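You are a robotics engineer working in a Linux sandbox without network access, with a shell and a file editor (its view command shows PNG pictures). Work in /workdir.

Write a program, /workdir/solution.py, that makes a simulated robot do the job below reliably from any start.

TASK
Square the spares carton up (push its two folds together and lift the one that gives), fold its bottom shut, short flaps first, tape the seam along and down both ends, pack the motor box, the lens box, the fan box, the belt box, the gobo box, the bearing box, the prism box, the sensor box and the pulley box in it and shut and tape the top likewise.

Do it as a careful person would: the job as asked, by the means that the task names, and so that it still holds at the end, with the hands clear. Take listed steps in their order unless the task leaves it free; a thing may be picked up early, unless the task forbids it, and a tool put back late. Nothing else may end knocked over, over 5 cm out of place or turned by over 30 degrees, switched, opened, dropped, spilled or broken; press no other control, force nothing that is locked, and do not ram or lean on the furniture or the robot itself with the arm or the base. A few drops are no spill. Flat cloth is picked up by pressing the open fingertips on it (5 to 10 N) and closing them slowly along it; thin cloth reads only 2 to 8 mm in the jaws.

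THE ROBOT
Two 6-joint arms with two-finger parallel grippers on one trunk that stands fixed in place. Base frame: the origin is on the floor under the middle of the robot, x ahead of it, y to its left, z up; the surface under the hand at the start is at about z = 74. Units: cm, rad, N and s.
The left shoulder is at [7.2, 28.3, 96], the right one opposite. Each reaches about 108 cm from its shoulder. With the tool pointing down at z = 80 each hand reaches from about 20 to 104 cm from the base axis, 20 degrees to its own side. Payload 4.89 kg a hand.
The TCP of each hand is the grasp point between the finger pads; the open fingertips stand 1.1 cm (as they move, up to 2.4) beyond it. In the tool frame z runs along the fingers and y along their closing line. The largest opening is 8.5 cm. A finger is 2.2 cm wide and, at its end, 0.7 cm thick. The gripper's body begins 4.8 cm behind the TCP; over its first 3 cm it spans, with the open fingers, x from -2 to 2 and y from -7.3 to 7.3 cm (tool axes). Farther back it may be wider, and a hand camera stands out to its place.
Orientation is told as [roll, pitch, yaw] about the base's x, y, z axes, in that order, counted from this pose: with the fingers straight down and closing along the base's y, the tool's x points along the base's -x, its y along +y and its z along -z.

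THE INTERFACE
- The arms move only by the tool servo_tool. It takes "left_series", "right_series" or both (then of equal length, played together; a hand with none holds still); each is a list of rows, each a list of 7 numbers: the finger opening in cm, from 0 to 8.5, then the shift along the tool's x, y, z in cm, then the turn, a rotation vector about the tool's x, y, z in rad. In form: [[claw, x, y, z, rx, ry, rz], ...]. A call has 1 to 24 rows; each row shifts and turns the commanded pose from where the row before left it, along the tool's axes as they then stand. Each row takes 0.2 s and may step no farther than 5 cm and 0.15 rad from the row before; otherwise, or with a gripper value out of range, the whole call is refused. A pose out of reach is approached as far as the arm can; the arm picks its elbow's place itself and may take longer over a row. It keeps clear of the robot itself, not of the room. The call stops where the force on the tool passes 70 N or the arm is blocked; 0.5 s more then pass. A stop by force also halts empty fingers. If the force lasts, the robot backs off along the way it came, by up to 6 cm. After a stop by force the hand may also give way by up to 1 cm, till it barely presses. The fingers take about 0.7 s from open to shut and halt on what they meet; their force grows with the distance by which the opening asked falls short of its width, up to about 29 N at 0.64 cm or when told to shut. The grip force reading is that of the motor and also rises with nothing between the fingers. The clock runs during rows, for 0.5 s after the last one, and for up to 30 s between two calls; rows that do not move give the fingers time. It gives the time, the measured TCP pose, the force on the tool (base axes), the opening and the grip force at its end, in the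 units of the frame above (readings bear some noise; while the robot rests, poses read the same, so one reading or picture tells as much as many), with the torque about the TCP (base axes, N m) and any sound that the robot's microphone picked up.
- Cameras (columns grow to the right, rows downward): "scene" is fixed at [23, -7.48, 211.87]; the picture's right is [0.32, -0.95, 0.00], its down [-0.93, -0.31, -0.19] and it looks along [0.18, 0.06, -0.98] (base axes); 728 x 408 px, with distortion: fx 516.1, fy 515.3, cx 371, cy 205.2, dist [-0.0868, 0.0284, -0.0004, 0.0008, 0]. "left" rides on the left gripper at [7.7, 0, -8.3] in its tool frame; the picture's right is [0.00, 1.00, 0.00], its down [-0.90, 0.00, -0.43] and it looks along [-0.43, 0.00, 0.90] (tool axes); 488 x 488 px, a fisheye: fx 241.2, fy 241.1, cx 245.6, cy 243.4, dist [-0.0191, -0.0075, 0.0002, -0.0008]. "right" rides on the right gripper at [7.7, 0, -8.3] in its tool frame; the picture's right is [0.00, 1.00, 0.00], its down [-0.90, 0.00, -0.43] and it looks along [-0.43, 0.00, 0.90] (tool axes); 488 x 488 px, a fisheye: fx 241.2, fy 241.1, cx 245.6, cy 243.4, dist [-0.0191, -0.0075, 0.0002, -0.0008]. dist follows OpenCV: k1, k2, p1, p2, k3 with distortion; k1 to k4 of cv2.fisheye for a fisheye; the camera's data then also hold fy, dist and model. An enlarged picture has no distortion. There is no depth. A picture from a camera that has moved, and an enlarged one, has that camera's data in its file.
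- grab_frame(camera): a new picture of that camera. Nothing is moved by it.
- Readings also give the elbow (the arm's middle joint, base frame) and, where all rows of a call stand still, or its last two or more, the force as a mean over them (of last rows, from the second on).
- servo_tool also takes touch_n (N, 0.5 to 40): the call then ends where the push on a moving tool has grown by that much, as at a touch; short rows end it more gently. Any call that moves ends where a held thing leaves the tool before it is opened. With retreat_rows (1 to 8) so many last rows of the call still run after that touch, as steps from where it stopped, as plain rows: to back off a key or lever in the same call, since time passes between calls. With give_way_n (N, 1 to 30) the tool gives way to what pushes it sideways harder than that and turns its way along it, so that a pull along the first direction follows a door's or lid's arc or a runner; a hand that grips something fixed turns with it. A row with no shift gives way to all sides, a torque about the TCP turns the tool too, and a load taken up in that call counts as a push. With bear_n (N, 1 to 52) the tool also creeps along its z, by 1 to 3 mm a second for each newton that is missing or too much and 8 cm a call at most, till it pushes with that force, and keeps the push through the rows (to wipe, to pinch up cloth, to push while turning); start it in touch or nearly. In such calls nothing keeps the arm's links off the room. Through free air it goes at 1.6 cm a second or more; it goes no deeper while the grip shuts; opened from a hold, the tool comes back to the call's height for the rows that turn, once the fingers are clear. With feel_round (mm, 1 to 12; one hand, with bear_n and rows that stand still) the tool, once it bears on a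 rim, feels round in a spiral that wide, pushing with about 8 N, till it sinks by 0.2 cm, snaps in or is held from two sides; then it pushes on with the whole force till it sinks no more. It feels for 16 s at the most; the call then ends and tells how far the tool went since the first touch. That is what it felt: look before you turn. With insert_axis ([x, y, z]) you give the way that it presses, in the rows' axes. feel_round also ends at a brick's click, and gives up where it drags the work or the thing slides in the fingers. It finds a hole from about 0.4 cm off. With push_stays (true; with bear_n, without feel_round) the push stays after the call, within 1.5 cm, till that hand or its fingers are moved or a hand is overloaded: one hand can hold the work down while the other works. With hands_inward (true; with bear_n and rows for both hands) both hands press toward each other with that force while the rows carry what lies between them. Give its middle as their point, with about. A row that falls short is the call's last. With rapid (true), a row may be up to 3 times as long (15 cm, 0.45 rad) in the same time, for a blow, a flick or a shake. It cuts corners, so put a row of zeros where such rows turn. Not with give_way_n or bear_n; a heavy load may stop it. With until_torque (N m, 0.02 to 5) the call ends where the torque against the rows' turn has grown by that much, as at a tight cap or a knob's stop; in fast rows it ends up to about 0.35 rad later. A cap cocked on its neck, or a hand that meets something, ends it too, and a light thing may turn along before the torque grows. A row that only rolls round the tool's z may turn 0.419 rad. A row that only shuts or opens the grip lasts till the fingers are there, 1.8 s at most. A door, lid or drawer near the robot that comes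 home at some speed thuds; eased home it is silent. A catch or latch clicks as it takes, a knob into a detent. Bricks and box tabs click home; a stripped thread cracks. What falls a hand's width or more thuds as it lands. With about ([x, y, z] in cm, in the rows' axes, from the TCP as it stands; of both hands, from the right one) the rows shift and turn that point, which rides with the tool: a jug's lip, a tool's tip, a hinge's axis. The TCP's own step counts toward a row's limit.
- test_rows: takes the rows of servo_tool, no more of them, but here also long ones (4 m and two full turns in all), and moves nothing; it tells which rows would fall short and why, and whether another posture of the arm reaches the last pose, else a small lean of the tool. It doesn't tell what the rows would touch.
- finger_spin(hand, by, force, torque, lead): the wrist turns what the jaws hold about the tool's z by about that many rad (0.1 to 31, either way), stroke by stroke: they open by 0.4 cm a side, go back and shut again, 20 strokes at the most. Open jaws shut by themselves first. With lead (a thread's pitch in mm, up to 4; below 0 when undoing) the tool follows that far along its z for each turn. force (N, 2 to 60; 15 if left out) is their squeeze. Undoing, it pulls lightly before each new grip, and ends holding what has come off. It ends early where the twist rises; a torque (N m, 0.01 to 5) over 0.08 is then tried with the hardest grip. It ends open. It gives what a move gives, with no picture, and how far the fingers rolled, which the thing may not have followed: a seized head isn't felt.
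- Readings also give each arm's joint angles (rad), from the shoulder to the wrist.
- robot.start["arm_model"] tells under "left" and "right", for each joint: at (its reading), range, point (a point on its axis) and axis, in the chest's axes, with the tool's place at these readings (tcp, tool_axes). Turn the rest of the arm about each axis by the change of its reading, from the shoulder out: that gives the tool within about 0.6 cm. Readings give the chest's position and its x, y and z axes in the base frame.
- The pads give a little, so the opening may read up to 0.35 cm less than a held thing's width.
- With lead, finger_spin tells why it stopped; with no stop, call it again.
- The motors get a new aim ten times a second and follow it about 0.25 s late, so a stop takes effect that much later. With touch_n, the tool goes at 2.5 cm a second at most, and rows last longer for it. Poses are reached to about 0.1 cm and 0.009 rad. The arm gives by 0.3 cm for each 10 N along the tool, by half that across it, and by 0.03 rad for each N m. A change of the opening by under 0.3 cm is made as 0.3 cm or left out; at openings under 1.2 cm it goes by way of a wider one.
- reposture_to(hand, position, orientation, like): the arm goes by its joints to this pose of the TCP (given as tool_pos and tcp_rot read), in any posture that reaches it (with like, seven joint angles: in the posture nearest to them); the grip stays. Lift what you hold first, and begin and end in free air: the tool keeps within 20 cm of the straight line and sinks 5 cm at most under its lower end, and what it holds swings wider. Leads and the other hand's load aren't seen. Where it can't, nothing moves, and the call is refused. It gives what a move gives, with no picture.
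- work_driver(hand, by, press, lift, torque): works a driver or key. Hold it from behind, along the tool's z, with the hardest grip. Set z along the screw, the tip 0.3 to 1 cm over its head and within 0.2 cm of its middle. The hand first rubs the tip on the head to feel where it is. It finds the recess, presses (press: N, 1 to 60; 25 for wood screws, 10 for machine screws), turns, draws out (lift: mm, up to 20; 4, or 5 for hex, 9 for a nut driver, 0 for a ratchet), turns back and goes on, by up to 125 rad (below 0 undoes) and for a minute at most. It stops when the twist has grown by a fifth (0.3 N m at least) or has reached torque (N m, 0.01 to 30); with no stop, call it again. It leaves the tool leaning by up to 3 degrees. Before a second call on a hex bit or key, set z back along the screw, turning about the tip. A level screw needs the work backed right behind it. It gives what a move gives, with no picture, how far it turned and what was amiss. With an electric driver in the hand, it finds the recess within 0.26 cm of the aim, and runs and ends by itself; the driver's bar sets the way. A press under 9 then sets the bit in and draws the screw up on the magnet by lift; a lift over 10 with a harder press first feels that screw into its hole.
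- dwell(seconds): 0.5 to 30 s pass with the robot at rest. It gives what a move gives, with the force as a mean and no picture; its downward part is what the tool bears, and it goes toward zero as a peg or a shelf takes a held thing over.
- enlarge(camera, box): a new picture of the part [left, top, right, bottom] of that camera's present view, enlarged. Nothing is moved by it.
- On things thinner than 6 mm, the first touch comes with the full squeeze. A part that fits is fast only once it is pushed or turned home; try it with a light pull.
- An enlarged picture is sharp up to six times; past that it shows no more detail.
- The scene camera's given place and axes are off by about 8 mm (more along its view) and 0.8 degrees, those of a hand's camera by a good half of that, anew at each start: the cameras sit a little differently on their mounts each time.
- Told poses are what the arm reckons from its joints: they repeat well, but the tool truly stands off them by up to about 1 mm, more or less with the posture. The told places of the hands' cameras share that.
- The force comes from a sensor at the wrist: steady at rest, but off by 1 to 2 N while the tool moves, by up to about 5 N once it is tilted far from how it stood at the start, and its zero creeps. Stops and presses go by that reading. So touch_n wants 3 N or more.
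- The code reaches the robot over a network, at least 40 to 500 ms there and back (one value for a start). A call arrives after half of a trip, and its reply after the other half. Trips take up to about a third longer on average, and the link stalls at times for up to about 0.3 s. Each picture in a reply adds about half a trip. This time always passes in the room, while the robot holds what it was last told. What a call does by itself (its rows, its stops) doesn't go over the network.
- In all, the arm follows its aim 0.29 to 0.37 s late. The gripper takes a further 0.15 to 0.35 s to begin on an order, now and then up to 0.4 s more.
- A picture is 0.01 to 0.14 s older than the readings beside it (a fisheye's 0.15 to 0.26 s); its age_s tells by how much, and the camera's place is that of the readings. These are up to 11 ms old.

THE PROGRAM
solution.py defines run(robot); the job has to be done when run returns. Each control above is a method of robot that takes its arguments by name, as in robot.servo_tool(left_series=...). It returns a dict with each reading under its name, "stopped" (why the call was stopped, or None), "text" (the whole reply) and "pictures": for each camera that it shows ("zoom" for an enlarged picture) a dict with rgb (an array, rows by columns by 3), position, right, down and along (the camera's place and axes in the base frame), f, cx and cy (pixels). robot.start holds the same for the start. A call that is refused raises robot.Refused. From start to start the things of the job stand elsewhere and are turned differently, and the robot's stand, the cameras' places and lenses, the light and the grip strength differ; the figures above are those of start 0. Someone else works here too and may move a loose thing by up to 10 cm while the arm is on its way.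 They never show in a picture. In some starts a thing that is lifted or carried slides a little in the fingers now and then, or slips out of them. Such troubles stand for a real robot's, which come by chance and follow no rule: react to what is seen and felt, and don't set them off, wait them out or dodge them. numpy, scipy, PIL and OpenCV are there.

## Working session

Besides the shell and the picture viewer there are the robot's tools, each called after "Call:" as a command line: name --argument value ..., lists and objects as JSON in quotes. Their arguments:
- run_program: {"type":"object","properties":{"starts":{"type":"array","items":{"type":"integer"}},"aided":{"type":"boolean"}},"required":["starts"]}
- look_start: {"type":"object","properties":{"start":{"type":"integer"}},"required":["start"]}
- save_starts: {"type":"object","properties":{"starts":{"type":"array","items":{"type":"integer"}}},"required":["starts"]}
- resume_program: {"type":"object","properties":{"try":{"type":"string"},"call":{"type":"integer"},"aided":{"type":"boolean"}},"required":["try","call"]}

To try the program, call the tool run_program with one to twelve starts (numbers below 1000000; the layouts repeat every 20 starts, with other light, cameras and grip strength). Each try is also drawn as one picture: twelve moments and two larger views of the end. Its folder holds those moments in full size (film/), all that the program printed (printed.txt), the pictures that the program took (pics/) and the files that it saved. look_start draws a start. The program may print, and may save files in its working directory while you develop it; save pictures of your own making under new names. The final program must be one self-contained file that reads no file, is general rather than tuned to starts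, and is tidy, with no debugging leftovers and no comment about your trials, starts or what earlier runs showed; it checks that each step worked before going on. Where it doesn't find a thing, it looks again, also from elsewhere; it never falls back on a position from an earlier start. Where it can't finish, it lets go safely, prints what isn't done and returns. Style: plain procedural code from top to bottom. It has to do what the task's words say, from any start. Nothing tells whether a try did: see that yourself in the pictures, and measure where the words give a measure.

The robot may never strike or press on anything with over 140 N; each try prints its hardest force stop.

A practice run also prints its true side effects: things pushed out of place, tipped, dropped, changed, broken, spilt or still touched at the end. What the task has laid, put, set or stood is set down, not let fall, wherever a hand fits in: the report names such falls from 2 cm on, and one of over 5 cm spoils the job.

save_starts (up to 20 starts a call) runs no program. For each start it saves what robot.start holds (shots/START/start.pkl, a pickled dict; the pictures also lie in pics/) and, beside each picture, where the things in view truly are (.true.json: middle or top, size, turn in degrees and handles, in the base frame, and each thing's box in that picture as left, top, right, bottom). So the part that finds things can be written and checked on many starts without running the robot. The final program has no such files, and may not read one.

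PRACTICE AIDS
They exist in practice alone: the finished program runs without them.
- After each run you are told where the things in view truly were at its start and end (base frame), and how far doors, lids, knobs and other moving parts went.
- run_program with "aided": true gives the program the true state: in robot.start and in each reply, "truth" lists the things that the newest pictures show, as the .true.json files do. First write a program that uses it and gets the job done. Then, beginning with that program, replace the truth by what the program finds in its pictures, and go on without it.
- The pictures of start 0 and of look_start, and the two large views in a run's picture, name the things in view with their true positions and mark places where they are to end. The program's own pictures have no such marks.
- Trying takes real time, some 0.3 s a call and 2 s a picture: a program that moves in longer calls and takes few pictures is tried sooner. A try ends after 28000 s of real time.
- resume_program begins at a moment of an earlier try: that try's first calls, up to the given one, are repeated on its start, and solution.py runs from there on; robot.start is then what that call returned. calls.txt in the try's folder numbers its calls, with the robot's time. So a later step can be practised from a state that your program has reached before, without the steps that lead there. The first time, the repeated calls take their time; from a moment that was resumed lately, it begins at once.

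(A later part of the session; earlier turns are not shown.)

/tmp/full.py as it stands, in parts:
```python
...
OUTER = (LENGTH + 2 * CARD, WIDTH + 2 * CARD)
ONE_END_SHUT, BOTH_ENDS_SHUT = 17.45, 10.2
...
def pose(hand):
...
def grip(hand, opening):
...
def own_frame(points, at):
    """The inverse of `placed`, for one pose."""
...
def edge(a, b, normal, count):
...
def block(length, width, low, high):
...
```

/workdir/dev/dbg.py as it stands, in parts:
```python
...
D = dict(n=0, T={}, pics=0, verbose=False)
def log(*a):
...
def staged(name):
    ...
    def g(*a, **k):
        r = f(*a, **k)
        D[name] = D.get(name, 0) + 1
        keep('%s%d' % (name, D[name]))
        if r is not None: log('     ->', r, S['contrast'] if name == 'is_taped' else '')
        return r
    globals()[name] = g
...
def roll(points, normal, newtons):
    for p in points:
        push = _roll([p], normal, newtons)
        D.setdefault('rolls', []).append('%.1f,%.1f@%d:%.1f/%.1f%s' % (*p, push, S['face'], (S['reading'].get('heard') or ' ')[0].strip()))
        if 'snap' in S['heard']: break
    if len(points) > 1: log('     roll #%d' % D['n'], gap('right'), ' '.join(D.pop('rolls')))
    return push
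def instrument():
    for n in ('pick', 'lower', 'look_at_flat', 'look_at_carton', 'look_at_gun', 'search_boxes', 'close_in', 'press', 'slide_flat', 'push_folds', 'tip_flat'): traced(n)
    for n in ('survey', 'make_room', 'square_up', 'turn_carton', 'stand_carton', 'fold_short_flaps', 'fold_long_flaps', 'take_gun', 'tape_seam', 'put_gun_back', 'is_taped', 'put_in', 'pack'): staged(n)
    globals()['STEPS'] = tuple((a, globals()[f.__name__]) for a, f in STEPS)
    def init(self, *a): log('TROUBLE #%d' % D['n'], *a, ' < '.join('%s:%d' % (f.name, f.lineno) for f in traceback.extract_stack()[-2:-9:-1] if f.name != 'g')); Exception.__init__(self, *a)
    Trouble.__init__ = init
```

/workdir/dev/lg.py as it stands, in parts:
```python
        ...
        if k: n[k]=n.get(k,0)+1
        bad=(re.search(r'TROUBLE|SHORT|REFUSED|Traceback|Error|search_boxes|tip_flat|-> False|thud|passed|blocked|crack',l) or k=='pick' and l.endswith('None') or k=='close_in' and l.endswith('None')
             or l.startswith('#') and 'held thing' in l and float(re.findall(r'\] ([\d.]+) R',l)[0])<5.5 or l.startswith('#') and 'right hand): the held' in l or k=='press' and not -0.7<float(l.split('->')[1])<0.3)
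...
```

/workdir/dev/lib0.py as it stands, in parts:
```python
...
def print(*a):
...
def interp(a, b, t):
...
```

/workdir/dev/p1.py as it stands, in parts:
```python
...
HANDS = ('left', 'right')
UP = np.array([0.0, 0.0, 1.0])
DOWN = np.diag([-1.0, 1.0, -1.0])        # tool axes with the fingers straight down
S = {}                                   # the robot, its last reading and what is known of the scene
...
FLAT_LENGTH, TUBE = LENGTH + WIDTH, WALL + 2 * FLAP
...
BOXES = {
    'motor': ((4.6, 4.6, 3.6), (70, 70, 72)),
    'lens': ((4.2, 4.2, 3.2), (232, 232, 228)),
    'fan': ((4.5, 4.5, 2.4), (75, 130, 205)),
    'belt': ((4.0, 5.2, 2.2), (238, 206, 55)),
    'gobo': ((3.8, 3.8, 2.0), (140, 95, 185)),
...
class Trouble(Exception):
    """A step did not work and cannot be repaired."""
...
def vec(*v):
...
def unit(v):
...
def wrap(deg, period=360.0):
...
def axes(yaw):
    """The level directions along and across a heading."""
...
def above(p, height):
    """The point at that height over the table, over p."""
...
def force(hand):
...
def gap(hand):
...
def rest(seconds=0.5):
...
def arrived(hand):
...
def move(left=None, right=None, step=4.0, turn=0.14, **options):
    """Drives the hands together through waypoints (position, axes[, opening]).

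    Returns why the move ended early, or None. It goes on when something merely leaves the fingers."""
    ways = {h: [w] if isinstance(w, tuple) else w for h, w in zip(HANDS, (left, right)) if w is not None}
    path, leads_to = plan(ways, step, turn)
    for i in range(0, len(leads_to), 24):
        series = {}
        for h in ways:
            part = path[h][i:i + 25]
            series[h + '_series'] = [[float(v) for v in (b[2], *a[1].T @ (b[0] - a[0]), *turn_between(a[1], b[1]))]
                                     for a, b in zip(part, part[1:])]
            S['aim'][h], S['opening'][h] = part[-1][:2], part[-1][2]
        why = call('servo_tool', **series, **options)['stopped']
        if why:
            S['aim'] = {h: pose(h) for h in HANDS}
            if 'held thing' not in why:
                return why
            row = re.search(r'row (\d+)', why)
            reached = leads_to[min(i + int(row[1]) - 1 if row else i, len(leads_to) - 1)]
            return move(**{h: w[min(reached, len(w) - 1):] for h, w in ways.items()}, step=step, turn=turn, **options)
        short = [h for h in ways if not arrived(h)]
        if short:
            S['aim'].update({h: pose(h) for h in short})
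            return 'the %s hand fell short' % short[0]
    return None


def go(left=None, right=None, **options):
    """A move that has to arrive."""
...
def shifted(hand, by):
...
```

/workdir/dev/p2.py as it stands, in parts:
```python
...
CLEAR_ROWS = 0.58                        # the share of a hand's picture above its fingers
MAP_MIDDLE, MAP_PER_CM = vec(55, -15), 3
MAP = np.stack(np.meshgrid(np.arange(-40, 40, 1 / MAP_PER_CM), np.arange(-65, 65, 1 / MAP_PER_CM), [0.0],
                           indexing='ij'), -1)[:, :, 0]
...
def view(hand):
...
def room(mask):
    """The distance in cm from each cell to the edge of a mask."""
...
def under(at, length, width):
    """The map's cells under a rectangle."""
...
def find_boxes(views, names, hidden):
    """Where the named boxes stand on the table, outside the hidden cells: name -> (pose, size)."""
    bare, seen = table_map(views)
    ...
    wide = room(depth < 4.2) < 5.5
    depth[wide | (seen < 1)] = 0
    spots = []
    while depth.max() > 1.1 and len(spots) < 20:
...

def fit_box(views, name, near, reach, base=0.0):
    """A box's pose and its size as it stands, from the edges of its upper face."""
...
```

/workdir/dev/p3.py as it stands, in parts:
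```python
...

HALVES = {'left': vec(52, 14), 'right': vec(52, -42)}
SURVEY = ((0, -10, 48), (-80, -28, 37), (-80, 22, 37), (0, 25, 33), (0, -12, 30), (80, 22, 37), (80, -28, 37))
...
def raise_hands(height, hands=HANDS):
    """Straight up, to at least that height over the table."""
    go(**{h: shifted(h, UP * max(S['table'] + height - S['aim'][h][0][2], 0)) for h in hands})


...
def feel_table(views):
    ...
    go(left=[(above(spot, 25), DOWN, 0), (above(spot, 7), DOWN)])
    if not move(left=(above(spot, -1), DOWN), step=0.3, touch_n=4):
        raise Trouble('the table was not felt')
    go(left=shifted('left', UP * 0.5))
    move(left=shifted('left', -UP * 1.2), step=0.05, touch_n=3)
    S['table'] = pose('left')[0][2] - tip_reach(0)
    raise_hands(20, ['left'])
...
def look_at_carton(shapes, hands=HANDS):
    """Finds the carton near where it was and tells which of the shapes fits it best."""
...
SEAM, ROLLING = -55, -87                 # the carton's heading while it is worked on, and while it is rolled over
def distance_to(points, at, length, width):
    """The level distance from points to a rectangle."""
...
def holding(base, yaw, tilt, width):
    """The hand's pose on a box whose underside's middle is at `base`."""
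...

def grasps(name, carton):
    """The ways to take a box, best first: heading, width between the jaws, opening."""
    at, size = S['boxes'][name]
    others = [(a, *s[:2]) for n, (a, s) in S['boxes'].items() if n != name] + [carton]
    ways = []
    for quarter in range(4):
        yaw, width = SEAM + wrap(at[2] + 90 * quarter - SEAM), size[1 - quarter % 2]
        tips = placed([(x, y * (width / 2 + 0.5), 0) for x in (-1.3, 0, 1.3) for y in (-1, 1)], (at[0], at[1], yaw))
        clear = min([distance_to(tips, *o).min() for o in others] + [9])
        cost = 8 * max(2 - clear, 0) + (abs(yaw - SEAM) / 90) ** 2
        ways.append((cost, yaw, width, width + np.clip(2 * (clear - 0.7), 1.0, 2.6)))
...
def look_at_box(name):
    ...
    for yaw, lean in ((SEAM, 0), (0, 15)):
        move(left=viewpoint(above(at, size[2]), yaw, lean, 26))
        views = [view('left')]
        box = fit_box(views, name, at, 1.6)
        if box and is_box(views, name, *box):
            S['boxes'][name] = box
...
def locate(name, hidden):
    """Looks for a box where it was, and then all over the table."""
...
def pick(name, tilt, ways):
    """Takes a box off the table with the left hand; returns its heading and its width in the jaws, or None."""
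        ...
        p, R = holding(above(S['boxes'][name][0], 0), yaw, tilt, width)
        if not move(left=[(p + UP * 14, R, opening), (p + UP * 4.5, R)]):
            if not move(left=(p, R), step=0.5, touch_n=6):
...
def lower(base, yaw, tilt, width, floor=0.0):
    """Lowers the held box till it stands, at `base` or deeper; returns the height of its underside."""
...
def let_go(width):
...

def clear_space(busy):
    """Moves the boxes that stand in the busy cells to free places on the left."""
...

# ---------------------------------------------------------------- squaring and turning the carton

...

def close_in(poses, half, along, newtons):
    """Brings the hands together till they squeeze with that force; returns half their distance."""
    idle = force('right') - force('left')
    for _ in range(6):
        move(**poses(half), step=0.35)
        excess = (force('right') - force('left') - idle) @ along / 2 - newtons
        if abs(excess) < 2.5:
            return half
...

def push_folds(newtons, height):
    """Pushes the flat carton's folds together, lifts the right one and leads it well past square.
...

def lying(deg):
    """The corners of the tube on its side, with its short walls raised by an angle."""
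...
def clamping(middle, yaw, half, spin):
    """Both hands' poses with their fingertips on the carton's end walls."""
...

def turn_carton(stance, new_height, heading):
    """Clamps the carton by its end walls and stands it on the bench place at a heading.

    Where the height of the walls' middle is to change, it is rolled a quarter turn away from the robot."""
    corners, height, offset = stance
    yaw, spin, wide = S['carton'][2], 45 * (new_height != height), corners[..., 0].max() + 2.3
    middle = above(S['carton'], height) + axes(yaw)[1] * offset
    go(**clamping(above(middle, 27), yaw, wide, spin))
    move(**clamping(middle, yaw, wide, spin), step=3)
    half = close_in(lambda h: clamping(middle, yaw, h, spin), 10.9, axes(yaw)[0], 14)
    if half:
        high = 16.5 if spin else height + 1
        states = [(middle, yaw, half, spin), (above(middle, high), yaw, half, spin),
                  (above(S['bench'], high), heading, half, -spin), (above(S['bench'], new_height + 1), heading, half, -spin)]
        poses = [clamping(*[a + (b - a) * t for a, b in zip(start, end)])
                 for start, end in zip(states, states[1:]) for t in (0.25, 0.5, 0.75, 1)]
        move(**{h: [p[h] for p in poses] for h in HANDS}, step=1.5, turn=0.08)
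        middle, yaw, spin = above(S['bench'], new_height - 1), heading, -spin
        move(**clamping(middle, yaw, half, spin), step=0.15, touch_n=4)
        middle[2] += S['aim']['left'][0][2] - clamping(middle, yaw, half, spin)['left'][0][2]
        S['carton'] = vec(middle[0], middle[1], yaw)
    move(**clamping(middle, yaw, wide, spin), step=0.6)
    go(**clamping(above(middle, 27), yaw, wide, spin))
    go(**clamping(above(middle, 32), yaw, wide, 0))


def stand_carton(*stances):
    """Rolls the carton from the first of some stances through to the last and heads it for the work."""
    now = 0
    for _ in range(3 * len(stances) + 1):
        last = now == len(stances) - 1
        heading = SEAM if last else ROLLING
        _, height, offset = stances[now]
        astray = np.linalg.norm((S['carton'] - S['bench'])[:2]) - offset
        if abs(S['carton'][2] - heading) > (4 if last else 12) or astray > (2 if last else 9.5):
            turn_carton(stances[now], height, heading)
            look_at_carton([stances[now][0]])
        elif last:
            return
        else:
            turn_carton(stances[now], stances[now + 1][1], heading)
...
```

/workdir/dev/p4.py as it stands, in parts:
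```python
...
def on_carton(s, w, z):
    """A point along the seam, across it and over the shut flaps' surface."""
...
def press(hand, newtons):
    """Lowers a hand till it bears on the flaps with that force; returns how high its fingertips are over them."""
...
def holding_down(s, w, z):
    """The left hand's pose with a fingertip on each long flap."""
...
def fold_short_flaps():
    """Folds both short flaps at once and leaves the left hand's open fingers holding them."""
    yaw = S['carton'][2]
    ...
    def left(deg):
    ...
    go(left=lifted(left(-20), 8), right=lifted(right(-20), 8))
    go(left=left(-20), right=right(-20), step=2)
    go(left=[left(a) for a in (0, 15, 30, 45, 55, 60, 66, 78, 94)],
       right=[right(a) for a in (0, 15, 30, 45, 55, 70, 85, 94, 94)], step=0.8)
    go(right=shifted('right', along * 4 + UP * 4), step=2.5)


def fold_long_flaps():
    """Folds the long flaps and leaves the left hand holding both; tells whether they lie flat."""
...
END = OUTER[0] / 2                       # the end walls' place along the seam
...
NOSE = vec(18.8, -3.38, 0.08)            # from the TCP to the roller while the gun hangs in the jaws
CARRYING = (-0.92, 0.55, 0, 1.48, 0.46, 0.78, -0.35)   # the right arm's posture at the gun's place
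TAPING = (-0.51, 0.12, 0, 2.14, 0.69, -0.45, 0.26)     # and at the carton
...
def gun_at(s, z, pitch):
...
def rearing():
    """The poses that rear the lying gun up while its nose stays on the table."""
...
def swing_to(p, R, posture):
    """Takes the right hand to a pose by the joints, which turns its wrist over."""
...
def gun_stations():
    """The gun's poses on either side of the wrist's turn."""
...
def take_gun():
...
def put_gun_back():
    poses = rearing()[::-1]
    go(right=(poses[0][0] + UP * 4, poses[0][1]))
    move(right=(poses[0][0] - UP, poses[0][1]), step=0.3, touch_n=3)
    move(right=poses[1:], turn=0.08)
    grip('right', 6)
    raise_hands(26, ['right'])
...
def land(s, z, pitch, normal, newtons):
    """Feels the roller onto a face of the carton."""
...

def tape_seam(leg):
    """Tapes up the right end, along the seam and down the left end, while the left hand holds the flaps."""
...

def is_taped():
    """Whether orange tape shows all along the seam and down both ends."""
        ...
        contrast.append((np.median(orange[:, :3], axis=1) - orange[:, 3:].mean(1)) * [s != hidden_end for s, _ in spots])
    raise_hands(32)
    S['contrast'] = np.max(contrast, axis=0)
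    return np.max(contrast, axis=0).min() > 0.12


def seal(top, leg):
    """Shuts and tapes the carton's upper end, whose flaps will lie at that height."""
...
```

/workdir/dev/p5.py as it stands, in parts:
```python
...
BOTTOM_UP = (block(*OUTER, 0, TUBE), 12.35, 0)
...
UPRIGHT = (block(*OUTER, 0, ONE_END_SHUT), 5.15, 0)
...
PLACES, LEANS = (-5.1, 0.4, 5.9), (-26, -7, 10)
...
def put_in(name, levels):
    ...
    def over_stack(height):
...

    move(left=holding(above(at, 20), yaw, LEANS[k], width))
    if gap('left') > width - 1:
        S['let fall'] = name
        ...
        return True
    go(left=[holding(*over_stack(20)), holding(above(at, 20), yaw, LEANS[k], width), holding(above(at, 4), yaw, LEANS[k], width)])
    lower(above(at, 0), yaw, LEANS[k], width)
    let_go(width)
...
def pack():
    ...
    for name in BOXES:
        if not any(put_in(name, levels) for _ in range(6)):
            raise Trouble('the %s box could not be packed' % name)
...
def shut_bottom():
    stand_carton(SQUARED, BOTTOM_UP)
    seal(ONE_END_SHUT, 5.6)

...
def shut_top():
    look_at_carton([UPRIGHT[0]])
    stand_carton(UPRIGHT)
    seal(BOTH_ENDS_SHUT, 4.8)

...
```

View /workdir/runs/064_start114/film.png

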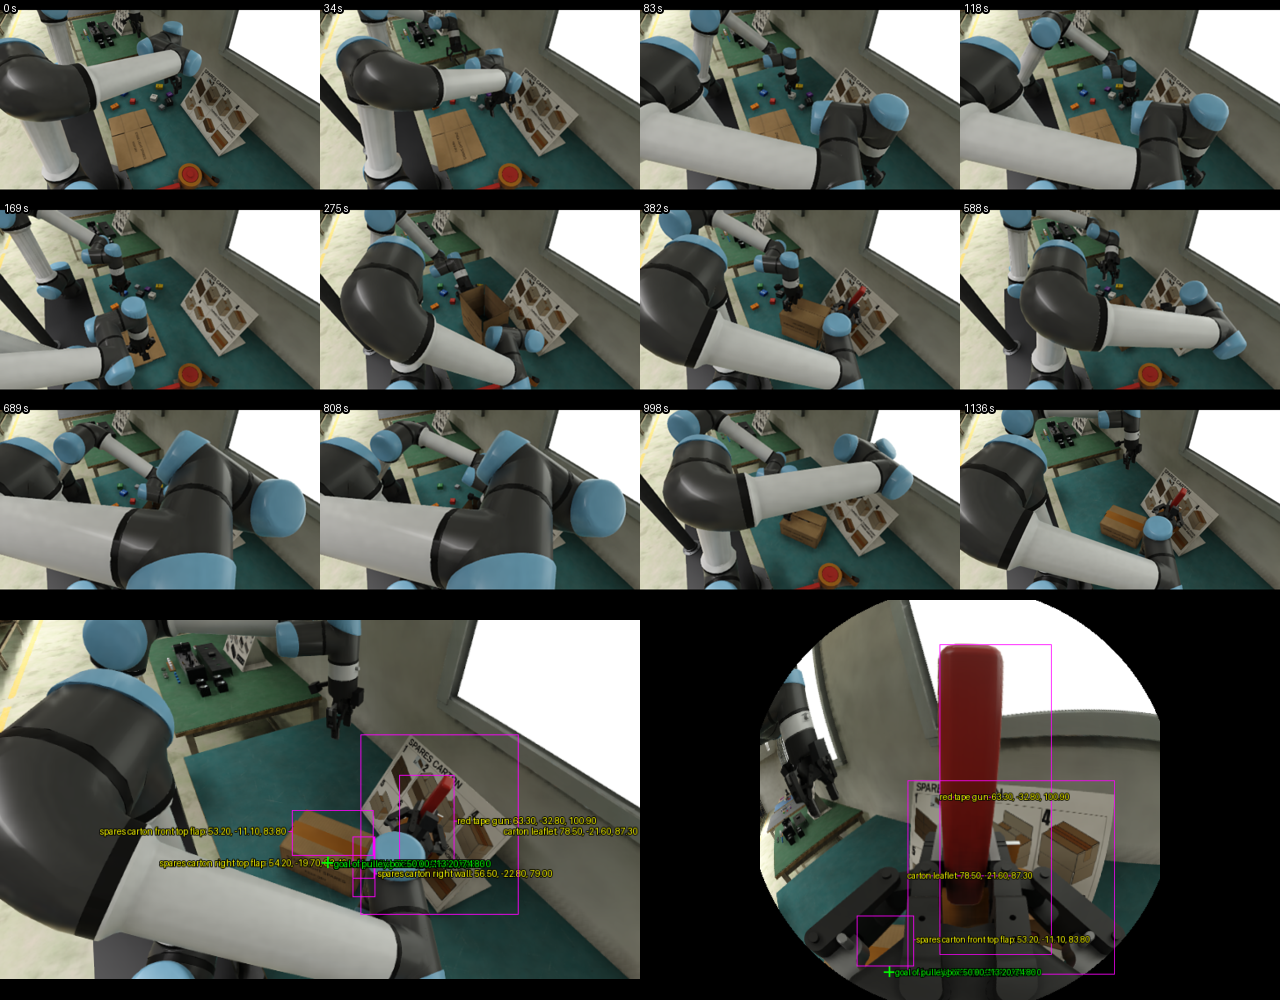

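```bash
cd /workdir/dev; python3 - <<'EOF'
import re
def sub(f, a, b):
    s = open(f).read(); assert s.count(a) == 1, (f, a, s.count(a)); open(f, 'w').write(s.replace(a, b))

# ---- p1
sub('p1.py', """        short = [h for h in ways if not arrived(h)]
        if short:
""", """        if not all(map(arrived, ways)):
            rest()
        short = [h for h in ways if not arrived(h)]
        if short:
""")

# ---- p2
sub('p2.py', "    depth[wide | (seen < 1)] = 0\n", "    depth[wide | (seen < 1) | (MAP_MIDDLE[1] + MAP[..., 1] < LEFT_REACH)] = 0\n")
sub('p2.py', "MAP_MIDDLE, MAP_PER_CM", "LEFT_REACH = -32                         # how far to the right the left hand can fetch a box\nMAP_MIDDLE, MAP_PER_CM")

# ---- p3
sub('p3.py', '''    """Straight up, to at least that height over the table."""
    go(**{h: shifted(h, UP * max(S['table'] + height - S['aim'][h][0][2], 0)) for h in hands})
''', '''    """Straight up, to at least that height over the table; at the end of their reach the hands also draw in."""
    for inward in (0, 4, 8):
        goals = {}
        for h in hands:
            p, R = S['aim'][h]
            goals[h] = above(p + inward * unit(SHOULDERS[h] - p), max(height, p[2] - S['table'])), R
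        if not move(**goals):
            return
    raise Trouble('the hands could not be raised')
''')
sub('p3.py', "HALVES = {", "SHOULDERS = {'left': vec(7.2, 28.3, 96), 'right': vec(7.2, -28.3, 96)}\nHALVES = {")
sub('p3.py', """    if not move(left=(above(spot, -1), DOWN), step=0.3, touch_n=4):
        raise Trouble('the table was not felt')
""", """    if not any(move(left=(above(spot, z), DOWN), step=step, touch_n=4) for z, step in ((3.6, 0.3), (1.4, 0.1), (-1, 0.1))):
        raise Trouble('the table was not felt')
""")
sub('p3.py', """    go(left=shifted('left', UP * 0.5))
    move(left=shifted('left', -UP * 1.2), step=0.05, touch_n=3)
""", "")
sub('p3.py', '''def grasps(name, carton):
    """The ways to take a box, best first: heading, width between the jaws, opening."""''', '''def grasps(name, carton, heading=SEAM):
    """The ways to take a box, best first: heading, width between the jaws, opening."""''')
sub('p3.py', "(abs(yaw - SEAM) / 90) ** 2", "(wrap(yaw - heading) / 90) ** 2")
sub('p3.py', """lean, 26))
        views = [view('left')]
        box = fit_box(views, name, at, 1.6)
""", """lean, 29))
        views = [view('left')]
        box = fit_box(views, name, at, 1.6)
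        box = box and fit_box(views, name, box[0], 1.6)
""")
sub('p3.py', "(p + UP * 14, R, opening)", "(p + UP * 19, R, opening)")
s = open('p3.py').read()
a, b = s.index('def clear_space'), s.index('# ---------------------------------------------------------------- squaring')
s = s[:a] + '''def move_box(name, busy, carton, tilt=0, heading=SEAM):
    """Sets a box down at a free place on the left, outside the busy cells."""
    held = pick(name, tilt, grasps(name, carton, heading))
    if not held:
        return
    (yaw, width), (at, size) = held, S['boxes'][name]
    cells = above(MAP_MIDDLE, 0) + MAP
    handy = (np.abs(cells[..., :2] - (52, 22)) < (17, 18)).all(-1)
    free = S['floor'].copy()
    for other, (a, s) in S['boxes'].items():
        free &= ~under(a, *s[:2]) | (other == name)
    fits = np.minimum(room(free), 6.0) * handy * (room(~busy) > 3.6)
    spot = cells[np.unravel_index((fits - 0.01 * np.linalg.norm(cells - above(at, 0), axis=-1)).argmax(), fits.shape)]
    if tilt:
        raise_hands(24, ['left'])
        move(left=holding(spot + UP * 21, SEAM, tilt, width))
    move(left=holding(spot + UP * 4.6, SEAM, tilt, width), step=3)
    if gap('left') > width - 1:
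        lower(spot, SEAM, tilt, width)
        S['boxes'][name] = (vec(spot[0], spot[1], at[2] + SEAM - yaw), size)
    let_go(width)


def clear_space(busy):
    """Moves the boxes that stand in the busy cells out of the way."""
    flat = (S['carton'], FLAT_LENGTH + 1, TUBE + 1)
    for _ in range(2 * len(BOXES)):
        inside = [n for n, (at, size) in S['boxes'].items() if (under(at, *size[:2]) & busy).any()]
        if not inside:
            return
        name = max(inside, key=lambda n: S['boxes'][n][0][1])
        if locate(name, under(*flat)):
            move_box(name, busy, flat)
    raise Trouble('the boxes could not be moved out of the way')


''' + s[b:]
a = s.index('def turn_carton')
s = s[:a] + '''def turn_carton(stance, new_height, heading):
    """Clamps the carton by its end walls and stands it on the bench place at a heading.

    Where the height of the walls' middle is to change, it is rolled a quarter turn away from the robot.
    Returns the numbers of quarter turns that it may have made."""
    corners, height, offset = stance
    yaw, spin, wide = S['carton'][2], 45 * (new_height != height), corners[..., 0].max() + 2.3
    middle = above(S['carton'], height) + axes(yaw)[1] * offset
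    go(**clamping(above(middle, 27), yaw, wide, spin))
    half, rolled = None, [0]
    if not move(**clamping(middle, yaw, wide, spin), step=2):
        half = close_in(lambda h: clamping(middle, yaw, h, spin), 10.9, axes(yaw)[0], 14)
    if half:
        high = 16.5 if spin else height + 1
        states = [(middle, yaw, half, spin), (above(middle, high), yaw, half, spin),
                  (above(S['bench'], high), heading, half, -spin), (above(S['bench'], new_height + 1), heading, half, -spin)]
        poses = [clamping(*[a + (b - a) * t for a, b in zip(start, end)])
                 for start, end in zip(states, states[1:]) for t in (0.25, 0.5, 0.75, 1)]
        stopped = move(**{h: [p[h] for p in poses] for h in HANDS}, step=1.5, turn=0.08)
        if spin:
            rolled = [1] if not stopped and squeeze(axes(heading)[0]) > 6 else [0, 1]
        middle, yaw, spin = above(S['bench'], new_height - 1), heading, -spin
        move(**clamping(middle, yaw, half, spin), step=0.15, touch_n=4)
        middle[2] += S['aim']['left'][0][2] - clamping(middle, yaw, half, spin)['left'][0][2]
        S['carton'] = vec(middle[0], middle[1], yaw)
        move(**clamping(middle, yaw, wide, spin), step=0.6)
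    else:
        move(left=shifted('left', -axes(yaw)[0] * 2), right=shifted('right', axes(yaw)[0] * 2), step=0.6)
    go(**clamping(above(middle, 27), yaw, wide, spin))
    go(**clamping(above(middle, 32), yaw, wide, 0))
    return rolled


def stand_carton(*stances):
    """Rolls the carton from the first of some stances through to the last and heads it for the work."""
    now = 0
    for _ in range(3 * len(stances) + 1):
        last = now == len(stances) - 1
        heading = SEAM if last else ROLLING
        astray = np.linalg.norm((S['carton'] - S['bench'])[:2]) - stances[now][2]
        ready = abs(S['carton'][2] - heading) < (4 if last else 12) and astray < (2 if last else 9.5)
        if ready and last:
            return
        rolled = turn_carton(stances[now], stances[now + ready][1], heading)
        now += rolled[look_at_carton([stances[now + k][0] for k in rolled])]
    raise Trouble('the carton could not be turned')
'''
open('p3.py', 'w').write(s)
sub('p3.py', '''def close_in(poses, half, along, newtons):
    """Brings the hands together till they squeeze with that force; returns half their distance."""
    idle = force('right') - force('left')
    for _ in range(6):
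        move(**poses(half), step=0.35)
        excess = (force('right') - force('left') - idle) @ along / 2 - newtons
''', '''def squeeze(along):
    """The force with which the hands press toward each other."""
    return (force('right') - force('left')) @ along / 2


def close_in(poses, half, along, newtons):
    """Brings the hands together till they squeeze with that force; returns half their distance."""
    idle = squeeze(along)
    for _ in range(6):
        move(**poses(half), step=0.35)
        excess = squeeze(along) - idle - newtons
''')
s = open('p3.py').read()
a, b = s.index('def push_folds'), s.index('def lying')
s = s[:a] + s[a:b].replace('squeeze', 'yielded') + s[b:]
open('p3.py', 'w').write(s)
EOF
grep -n "yielded" p3.py; grep -h "close_in(10.9" ../runs/064*/log.txt | awk '{print $NF}' | sort -n | sed -n '1p;10p;30p;$p'
```

```text
350:        x -= np.interp(deg, [10, 20, 40, 90, 110], [yielded, 0.55 * yielded, 0.8, 0.4, 0.3])
369:    yielded = (pusher(FLAT_LENGTH, height)[0] - S['aim']['right'][0]) @ along
370:    if yielded > 4.5 or lift(5, 10) or lift(15, 20, 30) or force('right') @ along > 27:
None
10.6618052820675
10.804035413950626
10.9
```

```bash
cd /workdir/dev; python3 - <<'EOF'
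def sub(f, a, b):
    s = open(f).read(); assert s.count(a) == 1, (f, a, s.count(a)); open(f, 'w').write(s.replace(a, b))
sub('p3.py', """        middle[2] += S['aim']['left'][0][2] - clamping(middle, yaw, half, spin)['left'][0][2]
        S['carton'] = vec(middle[0], middle[1], yaw)
        move(**clamping(middle, yaw, wide, spin), step=0.6)
    else:
        move(left=shifted('left', -axes(yaw)[0] * 2), right=shifted('right', axes(yaw)[0] * 2), step=0.6)
""", """        S['carton'] = vec(middle[0], middle[1], yaw)
    middle[2] += S['aim']['left'][0][2] - clamping(middle, yaw, wide, spin)['left'][0][2]
    move(**clamping(middle, yaw, wide, spin), step=0.6)
""")

sub('p4.py', '''    """Folds both short flaps at once and leaves the left hand's open fingers holding them."""''',
 '''    """Folds both short flaps at once and leaves the left hand's open fingers holding them; tells whether it feels them."""''')
sub('p4.py', """    go(left=left(-20), right=right(-20), step=2)
    go(left=[left(a) for a in (0, 15, 30, 45, 55, 60, 66, 78, 94)],
       right=[right(a) for a in (0, 15, 30, 45, 55, 70, 85, 94, 94)], step=0.8)
    go(right=shifted('right', along * 4 + UP * 4), step=2.5)
""", """    if move(left=left(-20), right=right(-20), step=2):
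        return False
    idle = force('left')[2]
    stopped = move(left=[left(a) for a in (0, 15, 30, 45, 55, 60, 66, 78, 94)],
                   right=[right(a) for a in (0, 15, 30, 45, 55, 70, 85, 94, 94)], step=0.8)
    go(right=shifted('right', along * 4 + UP * 4), step=2.5)
    S['flap force'] = force('left')[2] - idle
    return not stopped and force('left')[2] - idle > 1.5
""")
sub('p4.py', '''    poses = rearing()[::-1]
    go(right=(poses[0][0] + UP * 4, poses[0][1]))
    move(right=(poses[0][0] - UP, poses[0][1]), step=0.3, touch_n=3)
    move(right=poses[1:], turn=0.08)
''', '''    """Lays the gun down as it lay, allowing for how far it has slid in the jaws."""
    p, R = rearing()[-1]
    go(right=(p + UP * 6, R))
    move(right=(p - UP, R), step=0.3, touch_n=3)
    slid = np.clip((pose('right')[0][2] - p[2] - 0.6) / R[2, 0], 0, 8)
    S['slid'] = pose('right')[0][2] - p[2]
    move(right=[(p + R[:, 0] * slid, R) for p, R in rearing()[::-1]], turn=0.08)
''')
sub('p4.py', """        if 'snap' in S['heard']:
            break
    return push
""", "    return push\n")
s = open('p4.py').read()
a, b = s.index('def tape_seam'), s.index('def is_taped')
s = s[:a] + '''def tape_right_end():
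    """Starts the tape low on the right end wall and leads it over the edge."""
    start = min(5.4, S['top'] / 2 - 0.3)
    if force('left')[2] < 10:
        press('left', 16)
    land(END, -start, 110, (1, 0), 5.5)
    roll([(END, z, 110) for z in (-start, *np.linspace(-start, 0.6, 10))], (1, 0), 5.5)
    go(right=[gun_at(11.7, 1.9, 105), gun_at(10.8, 2.2, 75)], step=1, turn=0.08)
    land(10.6, 0, 70, (0, 1), 7)
    roll([(s, 0, 70) for s in (10.4, 10, 9, 8)], (0, 1), 9)


def tape_along():
    """Rolls along the seam while the left hand changes over to the taped end."""
    go(left=[holding_down(-7, 0, 7), holding_down(-7, 18, 11)])
    roll([(s, 0, 66) for s in (6.5, 4.5, 2, -0.5, -3, -5.5, -8, -9.5)], (0, 1), 9)
    roll([(-10, 0, pitch) for pitch in (50, 30)], (0, 1), 5)
    go(left=[holding_down(6, 16, 11), holding_down(6, 0, 7)])
    go(left=holding_down(6, 0, 1), step=2)
    move(left=holding_down(6, 0, -0.4), step=0.5)
    press('left', 28)
    roll([(s, 0, 30) for s in (-11, -11.8)], (0, 1), 5)


def tape_left_end():
    """Rolls down the left end wall while tape is heard paying out, and tips the blade in till it snaps."""
    go(right=[gun_at(-13.1, 0.8, 30), gun_at(-13.4, 0.5, 5)], step=0.6)
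    land(-END, -1, 5, (-1, 0), 5)
    rips = []
    for depth in np.arange(1.3, 5.7, 0.35):
        S['heard'] = ''
        roll([(-END, -depth, np.interp(depth, [3, 6], [5, 15]))], (-1, 0), 5)
        rips += [depth] * ('rip' in S['heard'] and depth > 1.5)
        if rips and rips[-1] > max(rips[0] + 1.3, 3.6):
            break
    for pitch in (25, 35, 44, 48, 52, 56, 60):
        S['heard'] = ''
        roll([(-END, -depth - 0.15, pitch)], (-1, 0), 4)
        if pitch > 40 and 'snap' in S['heard']:
            break
    go(right=gun_at(-14.5, -depth, 44), step=1.5)


def tape_seam():
    """Tapes up the right end, along the seam and down the left end, and takes the gun away again."""
    along, across = axes(S['carton'][2])
    swing_to(*gun_stations()[1], TAPING)
    try:
        tape_right_end()
        tape_along()
        tape_left_end()
    except Trouble as why:
        print('The taping was broken off because %s.' % why)
    go(left=[shifted('left', UP * 7), shifted('left', UP * 11 + across * 16), holding_down(-7, 22, 11)])
    p, R = S['aim']['right']
    s = (p + R @ DOWN @ NOSE - on_carton(0, 0, 0)) @ along
    go(right=[shifted('right', along * np.sign(s) * 1.5), gun_at(s + np.sign(s) * 1.5, 5, np.interp(s, [-16, 15], [60, 90]))], step=2.5)
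    go(right=[gun_at(15, 5, 90), gun_stations()[1]])
    swing_to(*gun_stations()[0], CARRYING)


''' + s[b:]
a = s.index('def seal')
s = s[:a] + '''def seal(stance, top):
    """Shuts and tapes the upper end of the standing carton, whose flaps will lie at that height."""
    S['top'] = top
    shut = block(*OUTER, 0, top)
    for _ in range(3):
        stand_carton(stance)
        if fold_short_flaps():
            break
        look_at_carton([stance[0]])
    else:
        raise Trouble('the short flaps could not be folded')
    for _ in range(3):
        if fold_long_flaps():
            look_at_carton([shut], ('right',))
            take_gun()
            tape_seam()
            put_gun_back()
        look_at_carton([shut])
        if is_taped():
            return
    raise Trouble('the seam could not be shut and taped')
'''
open('p4.py', 'w').write(s)

sub('p5.py', """    at, size = S['boxes'][name]
    if size != BOXES[name][0]:
""", """    at, size = S['boxes'][name]
    if distance_to(above(at, 0), *carton) < 12:
        local = own_frame(above(at, 0), S['carton'])[:2]
        x, y = np.clip(local, -vec(*OUTER) / 2, vec(*OUTER) / 2) - local
        move_box(name, distance_to(above(MAP_MIDDLE, 0) + MAP, *carton) < 10, carton, 30, S['carton'][2] + np.degrees(np.arctan2(y, x)))
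        return False
    if size != BOXES[name][0]:
""")
sub('p5.py', "    move(left=holding(above(at, 20), yaw, LEANS[k], width))\n    if gap", "    raise_hands(22.5, ['left'])\n    if gap")
sub('p5.py', "    go(left=[holding(*over_stack(20)), holding(above(at, 20), yaw, LEANS[k], width), holding(above(at, 4), yaw, LEANS[k], width)])\n",
  "    go(left=[holding(*over_stack(20))] + [holding(above(at, z), yaw, LEANS[k], width) for z in (20, 4)])\n")
sub('p5.py', "for _ in range(6)):", "for _ in range(9)):")
sub('p5.py', "    seal(ONE_END_SHUT, 5.6)", "    seal(BOTTOM_UP, ONE_END_SHUT)")
sub('p5.py', "    stand_carton(UPRIGHT)\n    seal(BOTH_ENDS_SHUT, 4.8)", "    seal(UPRIGHT, BOTH_ENDS_SHUT)")
sub('p5.py', '''    raise_hands(32)


def run''', '''    for hand in HANDS:
        if S['opening'][hand] == 0 and gap(hand) > 1.5:
            move(**{hand: shifted(hand, -UP * 40)}, step=0.4, touch_n=4)
            grip(hand, gap(hand) + 1.5)
        move(**{hand: shifted(hand, UP * max(S['table'] + 30 - pose(hand)[0][2], 0))}, step=2)


def run''')

# dev logging
sub('dbg.py', "        if 'snap' in S['heard']: break\n", "")
sub('dbg.py', "    if len(points) > 1: log('     roll #%d' % D['n'], gap('right'), ' '.join(D.pop('rolls')))\n", "    if len(points) > 1 or points[0][2] > 40 and points[0][0] < -11 and 'snap' in S['heard']: log('     roll #%d' % D['n'], gap('right'), ' '.join(D.pop('rolls')))\n")
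sub('dbg.py', "        if r is not None: log('     ->', r, S['contrast'] if name == 'is_taped' else '')\n",
 "        if r is not None: log('     ->', r, S['contrast'] if name == 'is_taped' else S.get('flap force') if name == 'fold_short_flaps' else '')\n        if name == 'put_gun_back': log('     slid', S['slid'])\n        if name == 'survey': log('     table', S['table'])\n")
sub('dbg.py', "'push_folds', 'tip_flat')", "'push_folds', 'tip_flat', 'move_box')")
EOF
sed -n '/^def put_gun_back/,/^def give/p' p4.py
```

```text
def put_gun_back():
    """Lays the gun down as it lay, allowing for how far it has slid in the jaws."""
    p, R = rearing()[-1]
    go(right=(p + UP * 6, R))
    move(right=(p - UP, R), step=0.3, touch_n=3)
    slid = np.clip((pose('right')[0][2] - p[2] - 0.6) / R[2, 0], 0, 8)
    S['slid'] = pose('right')[0][2] - p[2]
    move(right=[(p + R[:, 0] * slid, R) for p, R in rearing()[::-1]], turn=0.08)
    grip('right', 6)
    raise_hands(26, ['right'])


def give(pitch):
```

```bash
cd /workdir/dev; ./mk.sh p1.py p2.py p3.py p4.py p5.py dbg.py tf.py; python3 - <<'EOF'
import re
s=open('lg.py').read()
s=s.replace("search_boxes|tip_flat|","search_boxes|tip_flat|move_box\\('\\w+', 30|")
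s+='''    print('    flapF',re.findall(r'-> \\w+ (-?[\\d.]{1,4})\\d*$','\\n'.join(l for l in L if l.startswith('     ->')),re.M),'slid',[round(float(l.split()[1]),2) for l in L if l.startswith('     slid')],'table',[round(float(l.split()[1]),2) for l in L if l.startswith('     table')])
'''
open('lg.py','w').write(s)
EOF
```

```text
(no output)
```

Call:
run_program --starts '[115,116,117,118,119,107,110,113,114,104,108,111]' --aided true

```text
start 115: the program ran to its end; ended at 608 s after 306 calls; force stops 0; side effects: sp carton back bottom is still touched; sp carton front bottom is still touched; sp gun is still touched; picture: runs/068_start115/film.png
truly, at the start (base frame, cm): motor box middle [55.0, 9.6, 75.8], turned 76.0 degrees; spares carton inside top [46.8, -21.9, 81.8], turned 13.0 degrees; lens box middle [70.2, 4.9, 75.6], turned -23.0 degrees; fan box middle [63.0, 8.6, 75.2], turned -160.0 degrees; belt box middle [63.4, 18.6, 75.1], turned 168.0 degrees; gobo box middle [71.5, 14.1, 75.0], turned 124.0 degrees; bearing box middle [38.1, -1.6, 75.4], turned -37.0 degrees; prism box middle [46.2, 10.7, 75.5], turned -137.0 degrees; sensor box middle [39.3, 14.6, 75.0], turned -175.0 degrees; pulley box middle [37.2, 5.1, 75.3], turned -46.0 degrees; spares carton back bottom flap middle [62.4, -22.9, 75.1], turned to 0.0 degrees (shut 90.0, open 0.0); red tape gun middle [54.1, -53.3, 76.9], turned -21.0 degrees; carton leaflet middle [86.5, -21.1, 87.3], turned -91.0 degrees; spares carton front bottom flap middle [47.8, -26.2, 74.2], turned to 0.0 degrees (shut 90.0, open 0.0); spares carton back top flap middle [58.6, -6.0, 75.1], turned to 0.0 degrees (shut 90.0, open 0.0); spares carton back wall middle [60.5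, -14.4, 75.1], turned to 178.0 degrees (shut 90.0, open 0.0)
truly, at the end (base frame, cm): spares carton middle [44.3, -19.8, 86.4], turned -54.0 degrees; motor box middle [55.6, 14.6, 75.8], turned 36.0 degrees; spares carton inside top [50.5, -15.3, 90.6], turned -54.0 degrees; lens box middle [68.6, 26.0, 75.6], turned 36.0 degrees; fan box middle [56.6, 23.7, 75.2], turned -145.0 degrees; belt box middle [63.4, 18.6, 75.1], turned 168.0 degrees; gobo box middle [71.5, 14.1, 75.0], turned 124.0 degrees; bearing box middle [43.5, 22.4, 75.4], turned -55.0 degrees; prism box middle [47.0, 14.7, 75.5], turned -145.0 degrees; sensor box middle [39.3, 14.6, 75.0], turned -175.0 degrees; pulley box middle [35.6, 22.3, 75.3], turned -55.0 degrees; spares carton right bottom flap middle [55.0, -21.4, 90.8], turned to 90.0 degrees (shut 90.0, open 0.0); spares carton back bottom flap middle [53.9, -13.4, 91.2], turned to 90.3 degrees (shut 90.0, open 0.0); red tape gun middle [36.0, 6.1, 96.1], turned -54.0 degrees; spares carton front bottom flap middle [47.4, -17.6, 91.2], turned to 90.3 degrees (shut 90.0, open 0.0); spares carton right wall middle [57.2, -24.6, 86.4], turned to 88.2 degrees (shut 90.0, open 0.0)
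truly, parts that move: spares carton back bottom flap turns from 90 (shut) to 0 (open) degrees: 0 at the start, 0 to 90.3 on the way, 90.3 at the end; spares carton front bottom flap turns from 90 (shut) to 0 (open) degrees: 0 at the start, 0 to 90.4 on the way, 90.3 at the end; spares carton back top flap turns from 90 (shut) to 0 (open) degrees: 0 at the start, 0 to 0.4 on the way, 0.4 at the end; spares carton back wall turns from 90 (shut) to 0 (open) degrees: 178 at the start, 70.3 to 178 on the way, 91.8 at the end; spares carton front top flap turns from 90 (shut) to 0 (open) degrees: 0 at the start, 0 to 0.1 on the way, 0.1 at the end; spares carton left top flap turns from 90 (shut) to 0 (open) degrees: 0 at the start, 0 to 0 on the way, 0 at the end; spares carton left bottom flap turns from 90 (shut) to 0 (open) degrees: 0 at the start, 0 to 92.3 on the way, 90 at the end; spares carton left wall turns from 90 (shut) to 0 (open) degrees: 2 at the start, 2 to 109.7 on the way, 88.2 at the end

start 116: the program ran to its end; ended at 488 s after 260 calls; force stops 0; side effects: sp carton back bottom is still touched; sp carton front bottom is still touched; sp gun is still touched; picture: runs/068_start116/film.png
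truly, at the start (base frame, cm): spares carton middle [38.2, -17.9, 74.2], turned -81.0 degrees; motor box middle [34.0, 14.3, 75.8], turned -156.0 degrees; spares carton inside top [34.0, -18.5, 81.8], turned -81.0 degrees; lens box middle [52.5, 25.1, 75.6], turned -113.0 degrees; fan box middle [60.4, 12.8, 75.2], turned 161.0 degrees; belt box middle [67.4, 5.1, 75.1], turned -145.0 degrees; gobo box middle [54.3, 5.0, 75.0], turned -159.0 degrees; bearing box middle [58.4, -3.3, 75.4], turned -64.0 degrees; prism box middle [44.7, 15.6, 75.5], turned 68.0 degrees; sensor box middle [65.3, 26.0, 75.0], turned 142.0 degrees; pulley box middle [44.2, -1.2, 75.3], turned 114.0 degrees; carton leaflet middle [82.0, -23.7, 87.3], turned -88.0 degrees; red tape gun middle [53.9, -50.7, 76.9], turned 9.0 degrees; spares carton back top flap middle [49.0, -31.4, 75.1], turned to 0.0 degrees (shut 90.0, open 0.0); spares carton back wall middle [40.5, -32.7, 75.1], turned to 178.0 degrees (shut 90.0, open 0.0); spares carton front top flap middle [46.7, -16.6, 74.2], turned to 0.0 degrees (shut 90.0, open 0.0)
truly, at the end (base frame, cm): spares carton middle [44.1, -19.5, 86.4], turned -55.0 degrees; motor box middle [34.0, 14.3, 75.8], turned -156.0 degrees; spares carton inside top [50.4, -15.1, 90.6], turned -55.0 degrees; lens box middle [52.5, 25.1, 75.6], turned -113.0 degrees; fan box middle [60.4, 14.7, 75.2], turned 125.0 degrees; belt box middle [59.4, 30.8, 75.1], turned -145.0 degrees; gobo box middle [68.7, 16.7, 75.0], turned -145.0 degrees; bearing box middle [44.7, 27.5, 75.4], turned -55.0 degrees; prism box middle [44.7, 15.6, 75.5], turned 68.0 degrees; sensor box middle [65.3, 26.0, 75.0], turned 142.0 degrees; pulley box middle [39.0, 22.1, 75.3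], turned 125.0 degrees; spares carton right bottom flap middle [54.8, -21.2, 90.8], turned to 90.0 degrees (shut 90.0, open 0.0); spares carton back bottom flap middle [53.8, -13.2, 91.2], turned to 90.3 degrees (shut 90.0, open 0.0); red tape gun middle [36.1, 6.6, 95.5], turned -56.0 degrees; spares carton front bottom flap middle [47.2, -17.3, 91.2], turned to 90.3 degrees (shut 90.0, open 0.0); spares carton right wall middle [57.0, -24.4, 86.4], turned to 88.4 degrees (shut 90.0, open 0.0)
truly, parts that move: spares carton back top flap turns from 90 (shut) to 0 (open) degrees: 0 at the start, 0 to 0 on the way, 0 at the end; spares carton back wall turns from 90 (shut) to 0 (open) degrees: 178 at the start, 70.1 to 178 on the way, 91.6 at the end; spares carton front top flap turns from 90 (shut) to 0 (open) degrees: 0 at the start, 0 to 0 on the way, 0 at the end; spares carton left top flap turns from 90 (shut) to 0 (open) degrees: 0 at the start, 0 to 0 on the way, 0 at the end; spares carton left wall turns from 90 (shut) to 0 (open) degrees: 2 at the start, 2 to 109.9 on the way, 88.4 at the end; spares carton right top flap turns from 90 (shut) to 0 (open) degrees: -0 at the start, -0 to -0 on the way, -0 at the end; spares carton right wall turns from 90 (shut) to 0 (open) degrees: 2 at the start, 2 to 90 on the way, 88.4 at the end; spares carton right bottom flap turns from 90 (shut) to 0 (open) degrees: -0 at the start, -0 to 94.1 on the way, 90 at the end

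start 117: the program ran to its end; ended at 346 s after 211 calls; force stops 0; side effects: sp carton back bottom is still touched; sp carton front bottom is still touched; sp gun is still touched; picture: runs/068_start117/film.png
truly, at the start (base frame, cm): motor box middle [44.4, 33.8, 75.8], turned 97.0 degrees; spares carton inside top [59.2, -2.4, 81.8], turned -123.0 degrees; lens box middle [67.8, 21.7, 75.6], turned 57.0 degrees; fan box middle [78.0, 23.1, 75.2], turned -109.0 degrees; belt box middle [57.1, 19.3, 75.1], turned -165.0 degrees; gobo box middle [57.3, 31.3, 75.0], turned -112.0 degrees; bearing box middle [72.8, 13.1, 75.4], turned -105.0 degrees; prism box middle [79.5, 29.7, 75.5], turned 1.0 degrees; sensor box middle [67.7, 33.1, 75.0], turned 119.0 degrees; pulley box middle [48.6, 21.1, 75.3], turned -118.0 degrees; spares carton back wall middle [54.5, -17.3, 75.1], turned to 178.0 degrees (shut 90.0, open 0.0); spares carton back bottom flap middle [47.3, -12.5, 75.1], turned to 0.0 degrees (shut 90.0, open 0.0); spares carton front bottom flap middle [55.5, 0.0, 74.2], turned to 0.0 degrees (shut 90.0, open 0.0); spares carton left wall middle [64.6, -1.8, 74.8], turned to 2.0 degrees (shut 90.0, open 0.0); spares carton left bottom flap middle [57.7, 2.7, 74.8], turned to 0.0 degrees (shut 90.0, open 0.0); spares carton right wall middle [52.5, -20.2, 74.4], turned to 2.0 degrees (shut 90.0, open 0.0)
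truly, at the end (base frame, cm): spares carton middle [44.1, -19.7, 86.4], turned -55.0 degrees; motor box middle [44.4, 33.8, 75.8], turned 97.0 degrees; spares carton inside top [50.4, -15.3, 90.6], turned -55.0 degrees; lens box middle [67.8, 21.7, 75.6], turned 57.0 degrees; fan box middle [78.0, 23.1, 75.2], turned -109.0 degrees; belt box middle [57.1, 19.3, 75.1], turned -165.0 degrees; gobo box middle [57.3, 31.3, 75.0], turned -112.0 degrees; bearing box middle [61.8, 38.3, 75.4], turned -145.0 degrees; prism box middle [79.5, 29.7, 75.5], turned 1.0 degrees; sensor box middle [67.7, 33.1, 75.0], turned 119.0 degrees; pulley box middle [48.6, 21.1, 75.3], turned -118.0 degrees; spares carton right bottom flap middle [54.8, -21.4, 90.8], turned to 90.0 degrees (shut 90.0, open 0.0); spares carton back bottom flap middle [53.7, -13.4, 91.2], turned to 90.3 degrees (shut 90.0, open 0.0); red tape gun middle [36.1, 6.4, 95.2], turned -56.0 degrees; spares carton front bottom flap middle [47.2, -17.5, 91.2], turned to 90.3 degrees (shut 90.0, open 0.0); spares carton right wall middle [56.9, -24.6, 86.4], turned to 88.6 degrees (shut 90.0, open 0.0)
truly, parts that move: spares carton back wall turns from 90 (shut) to 0 (open) degrees: 178 at the start, 69.9 to 178 on the way, 91.4 at the end; spares carton back bottom flap turns from 90 (shut) to 0 (open) degrees: 0 at the start, 0 to 90.3 on the way, 90.3 at the end; spares carton front bottom flap turns from 90 (shut) to 0 (open) degrees: 0 at the start, 0 to 90.4 on the way, 90.3 at the end; spares carton left wall turns from 90 (shut) to 0 (open) degrees: 2 at the start, 2 to 110.1 on the way, 88.6 at the end; spares carton left bottom flap turns from 90 (shut) to 0 (open) degrees: 0 at the start, 0 to 92.5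 on the way, 90 at the end; spares carton right wall turns from 90 (shut) to 0 (open) degrees: 2 at the start, 2 to 110.1 on the way, 88.6 at the end; spares carton right top flap turns from 90 (shut) to 0 (open) degrees: -0 at the start, -0 to -0 on the way, -0 at the end; spares carton back top flap turns from 90 (shut) to 0 (open) degrees: 0 at the start, 0 to 0 on the way, 0 at the end

start 118: the program ran to its end; ended at 157 s after 97 calls; force stops 0; side effects: none; picture: runs/068_start118/film.png
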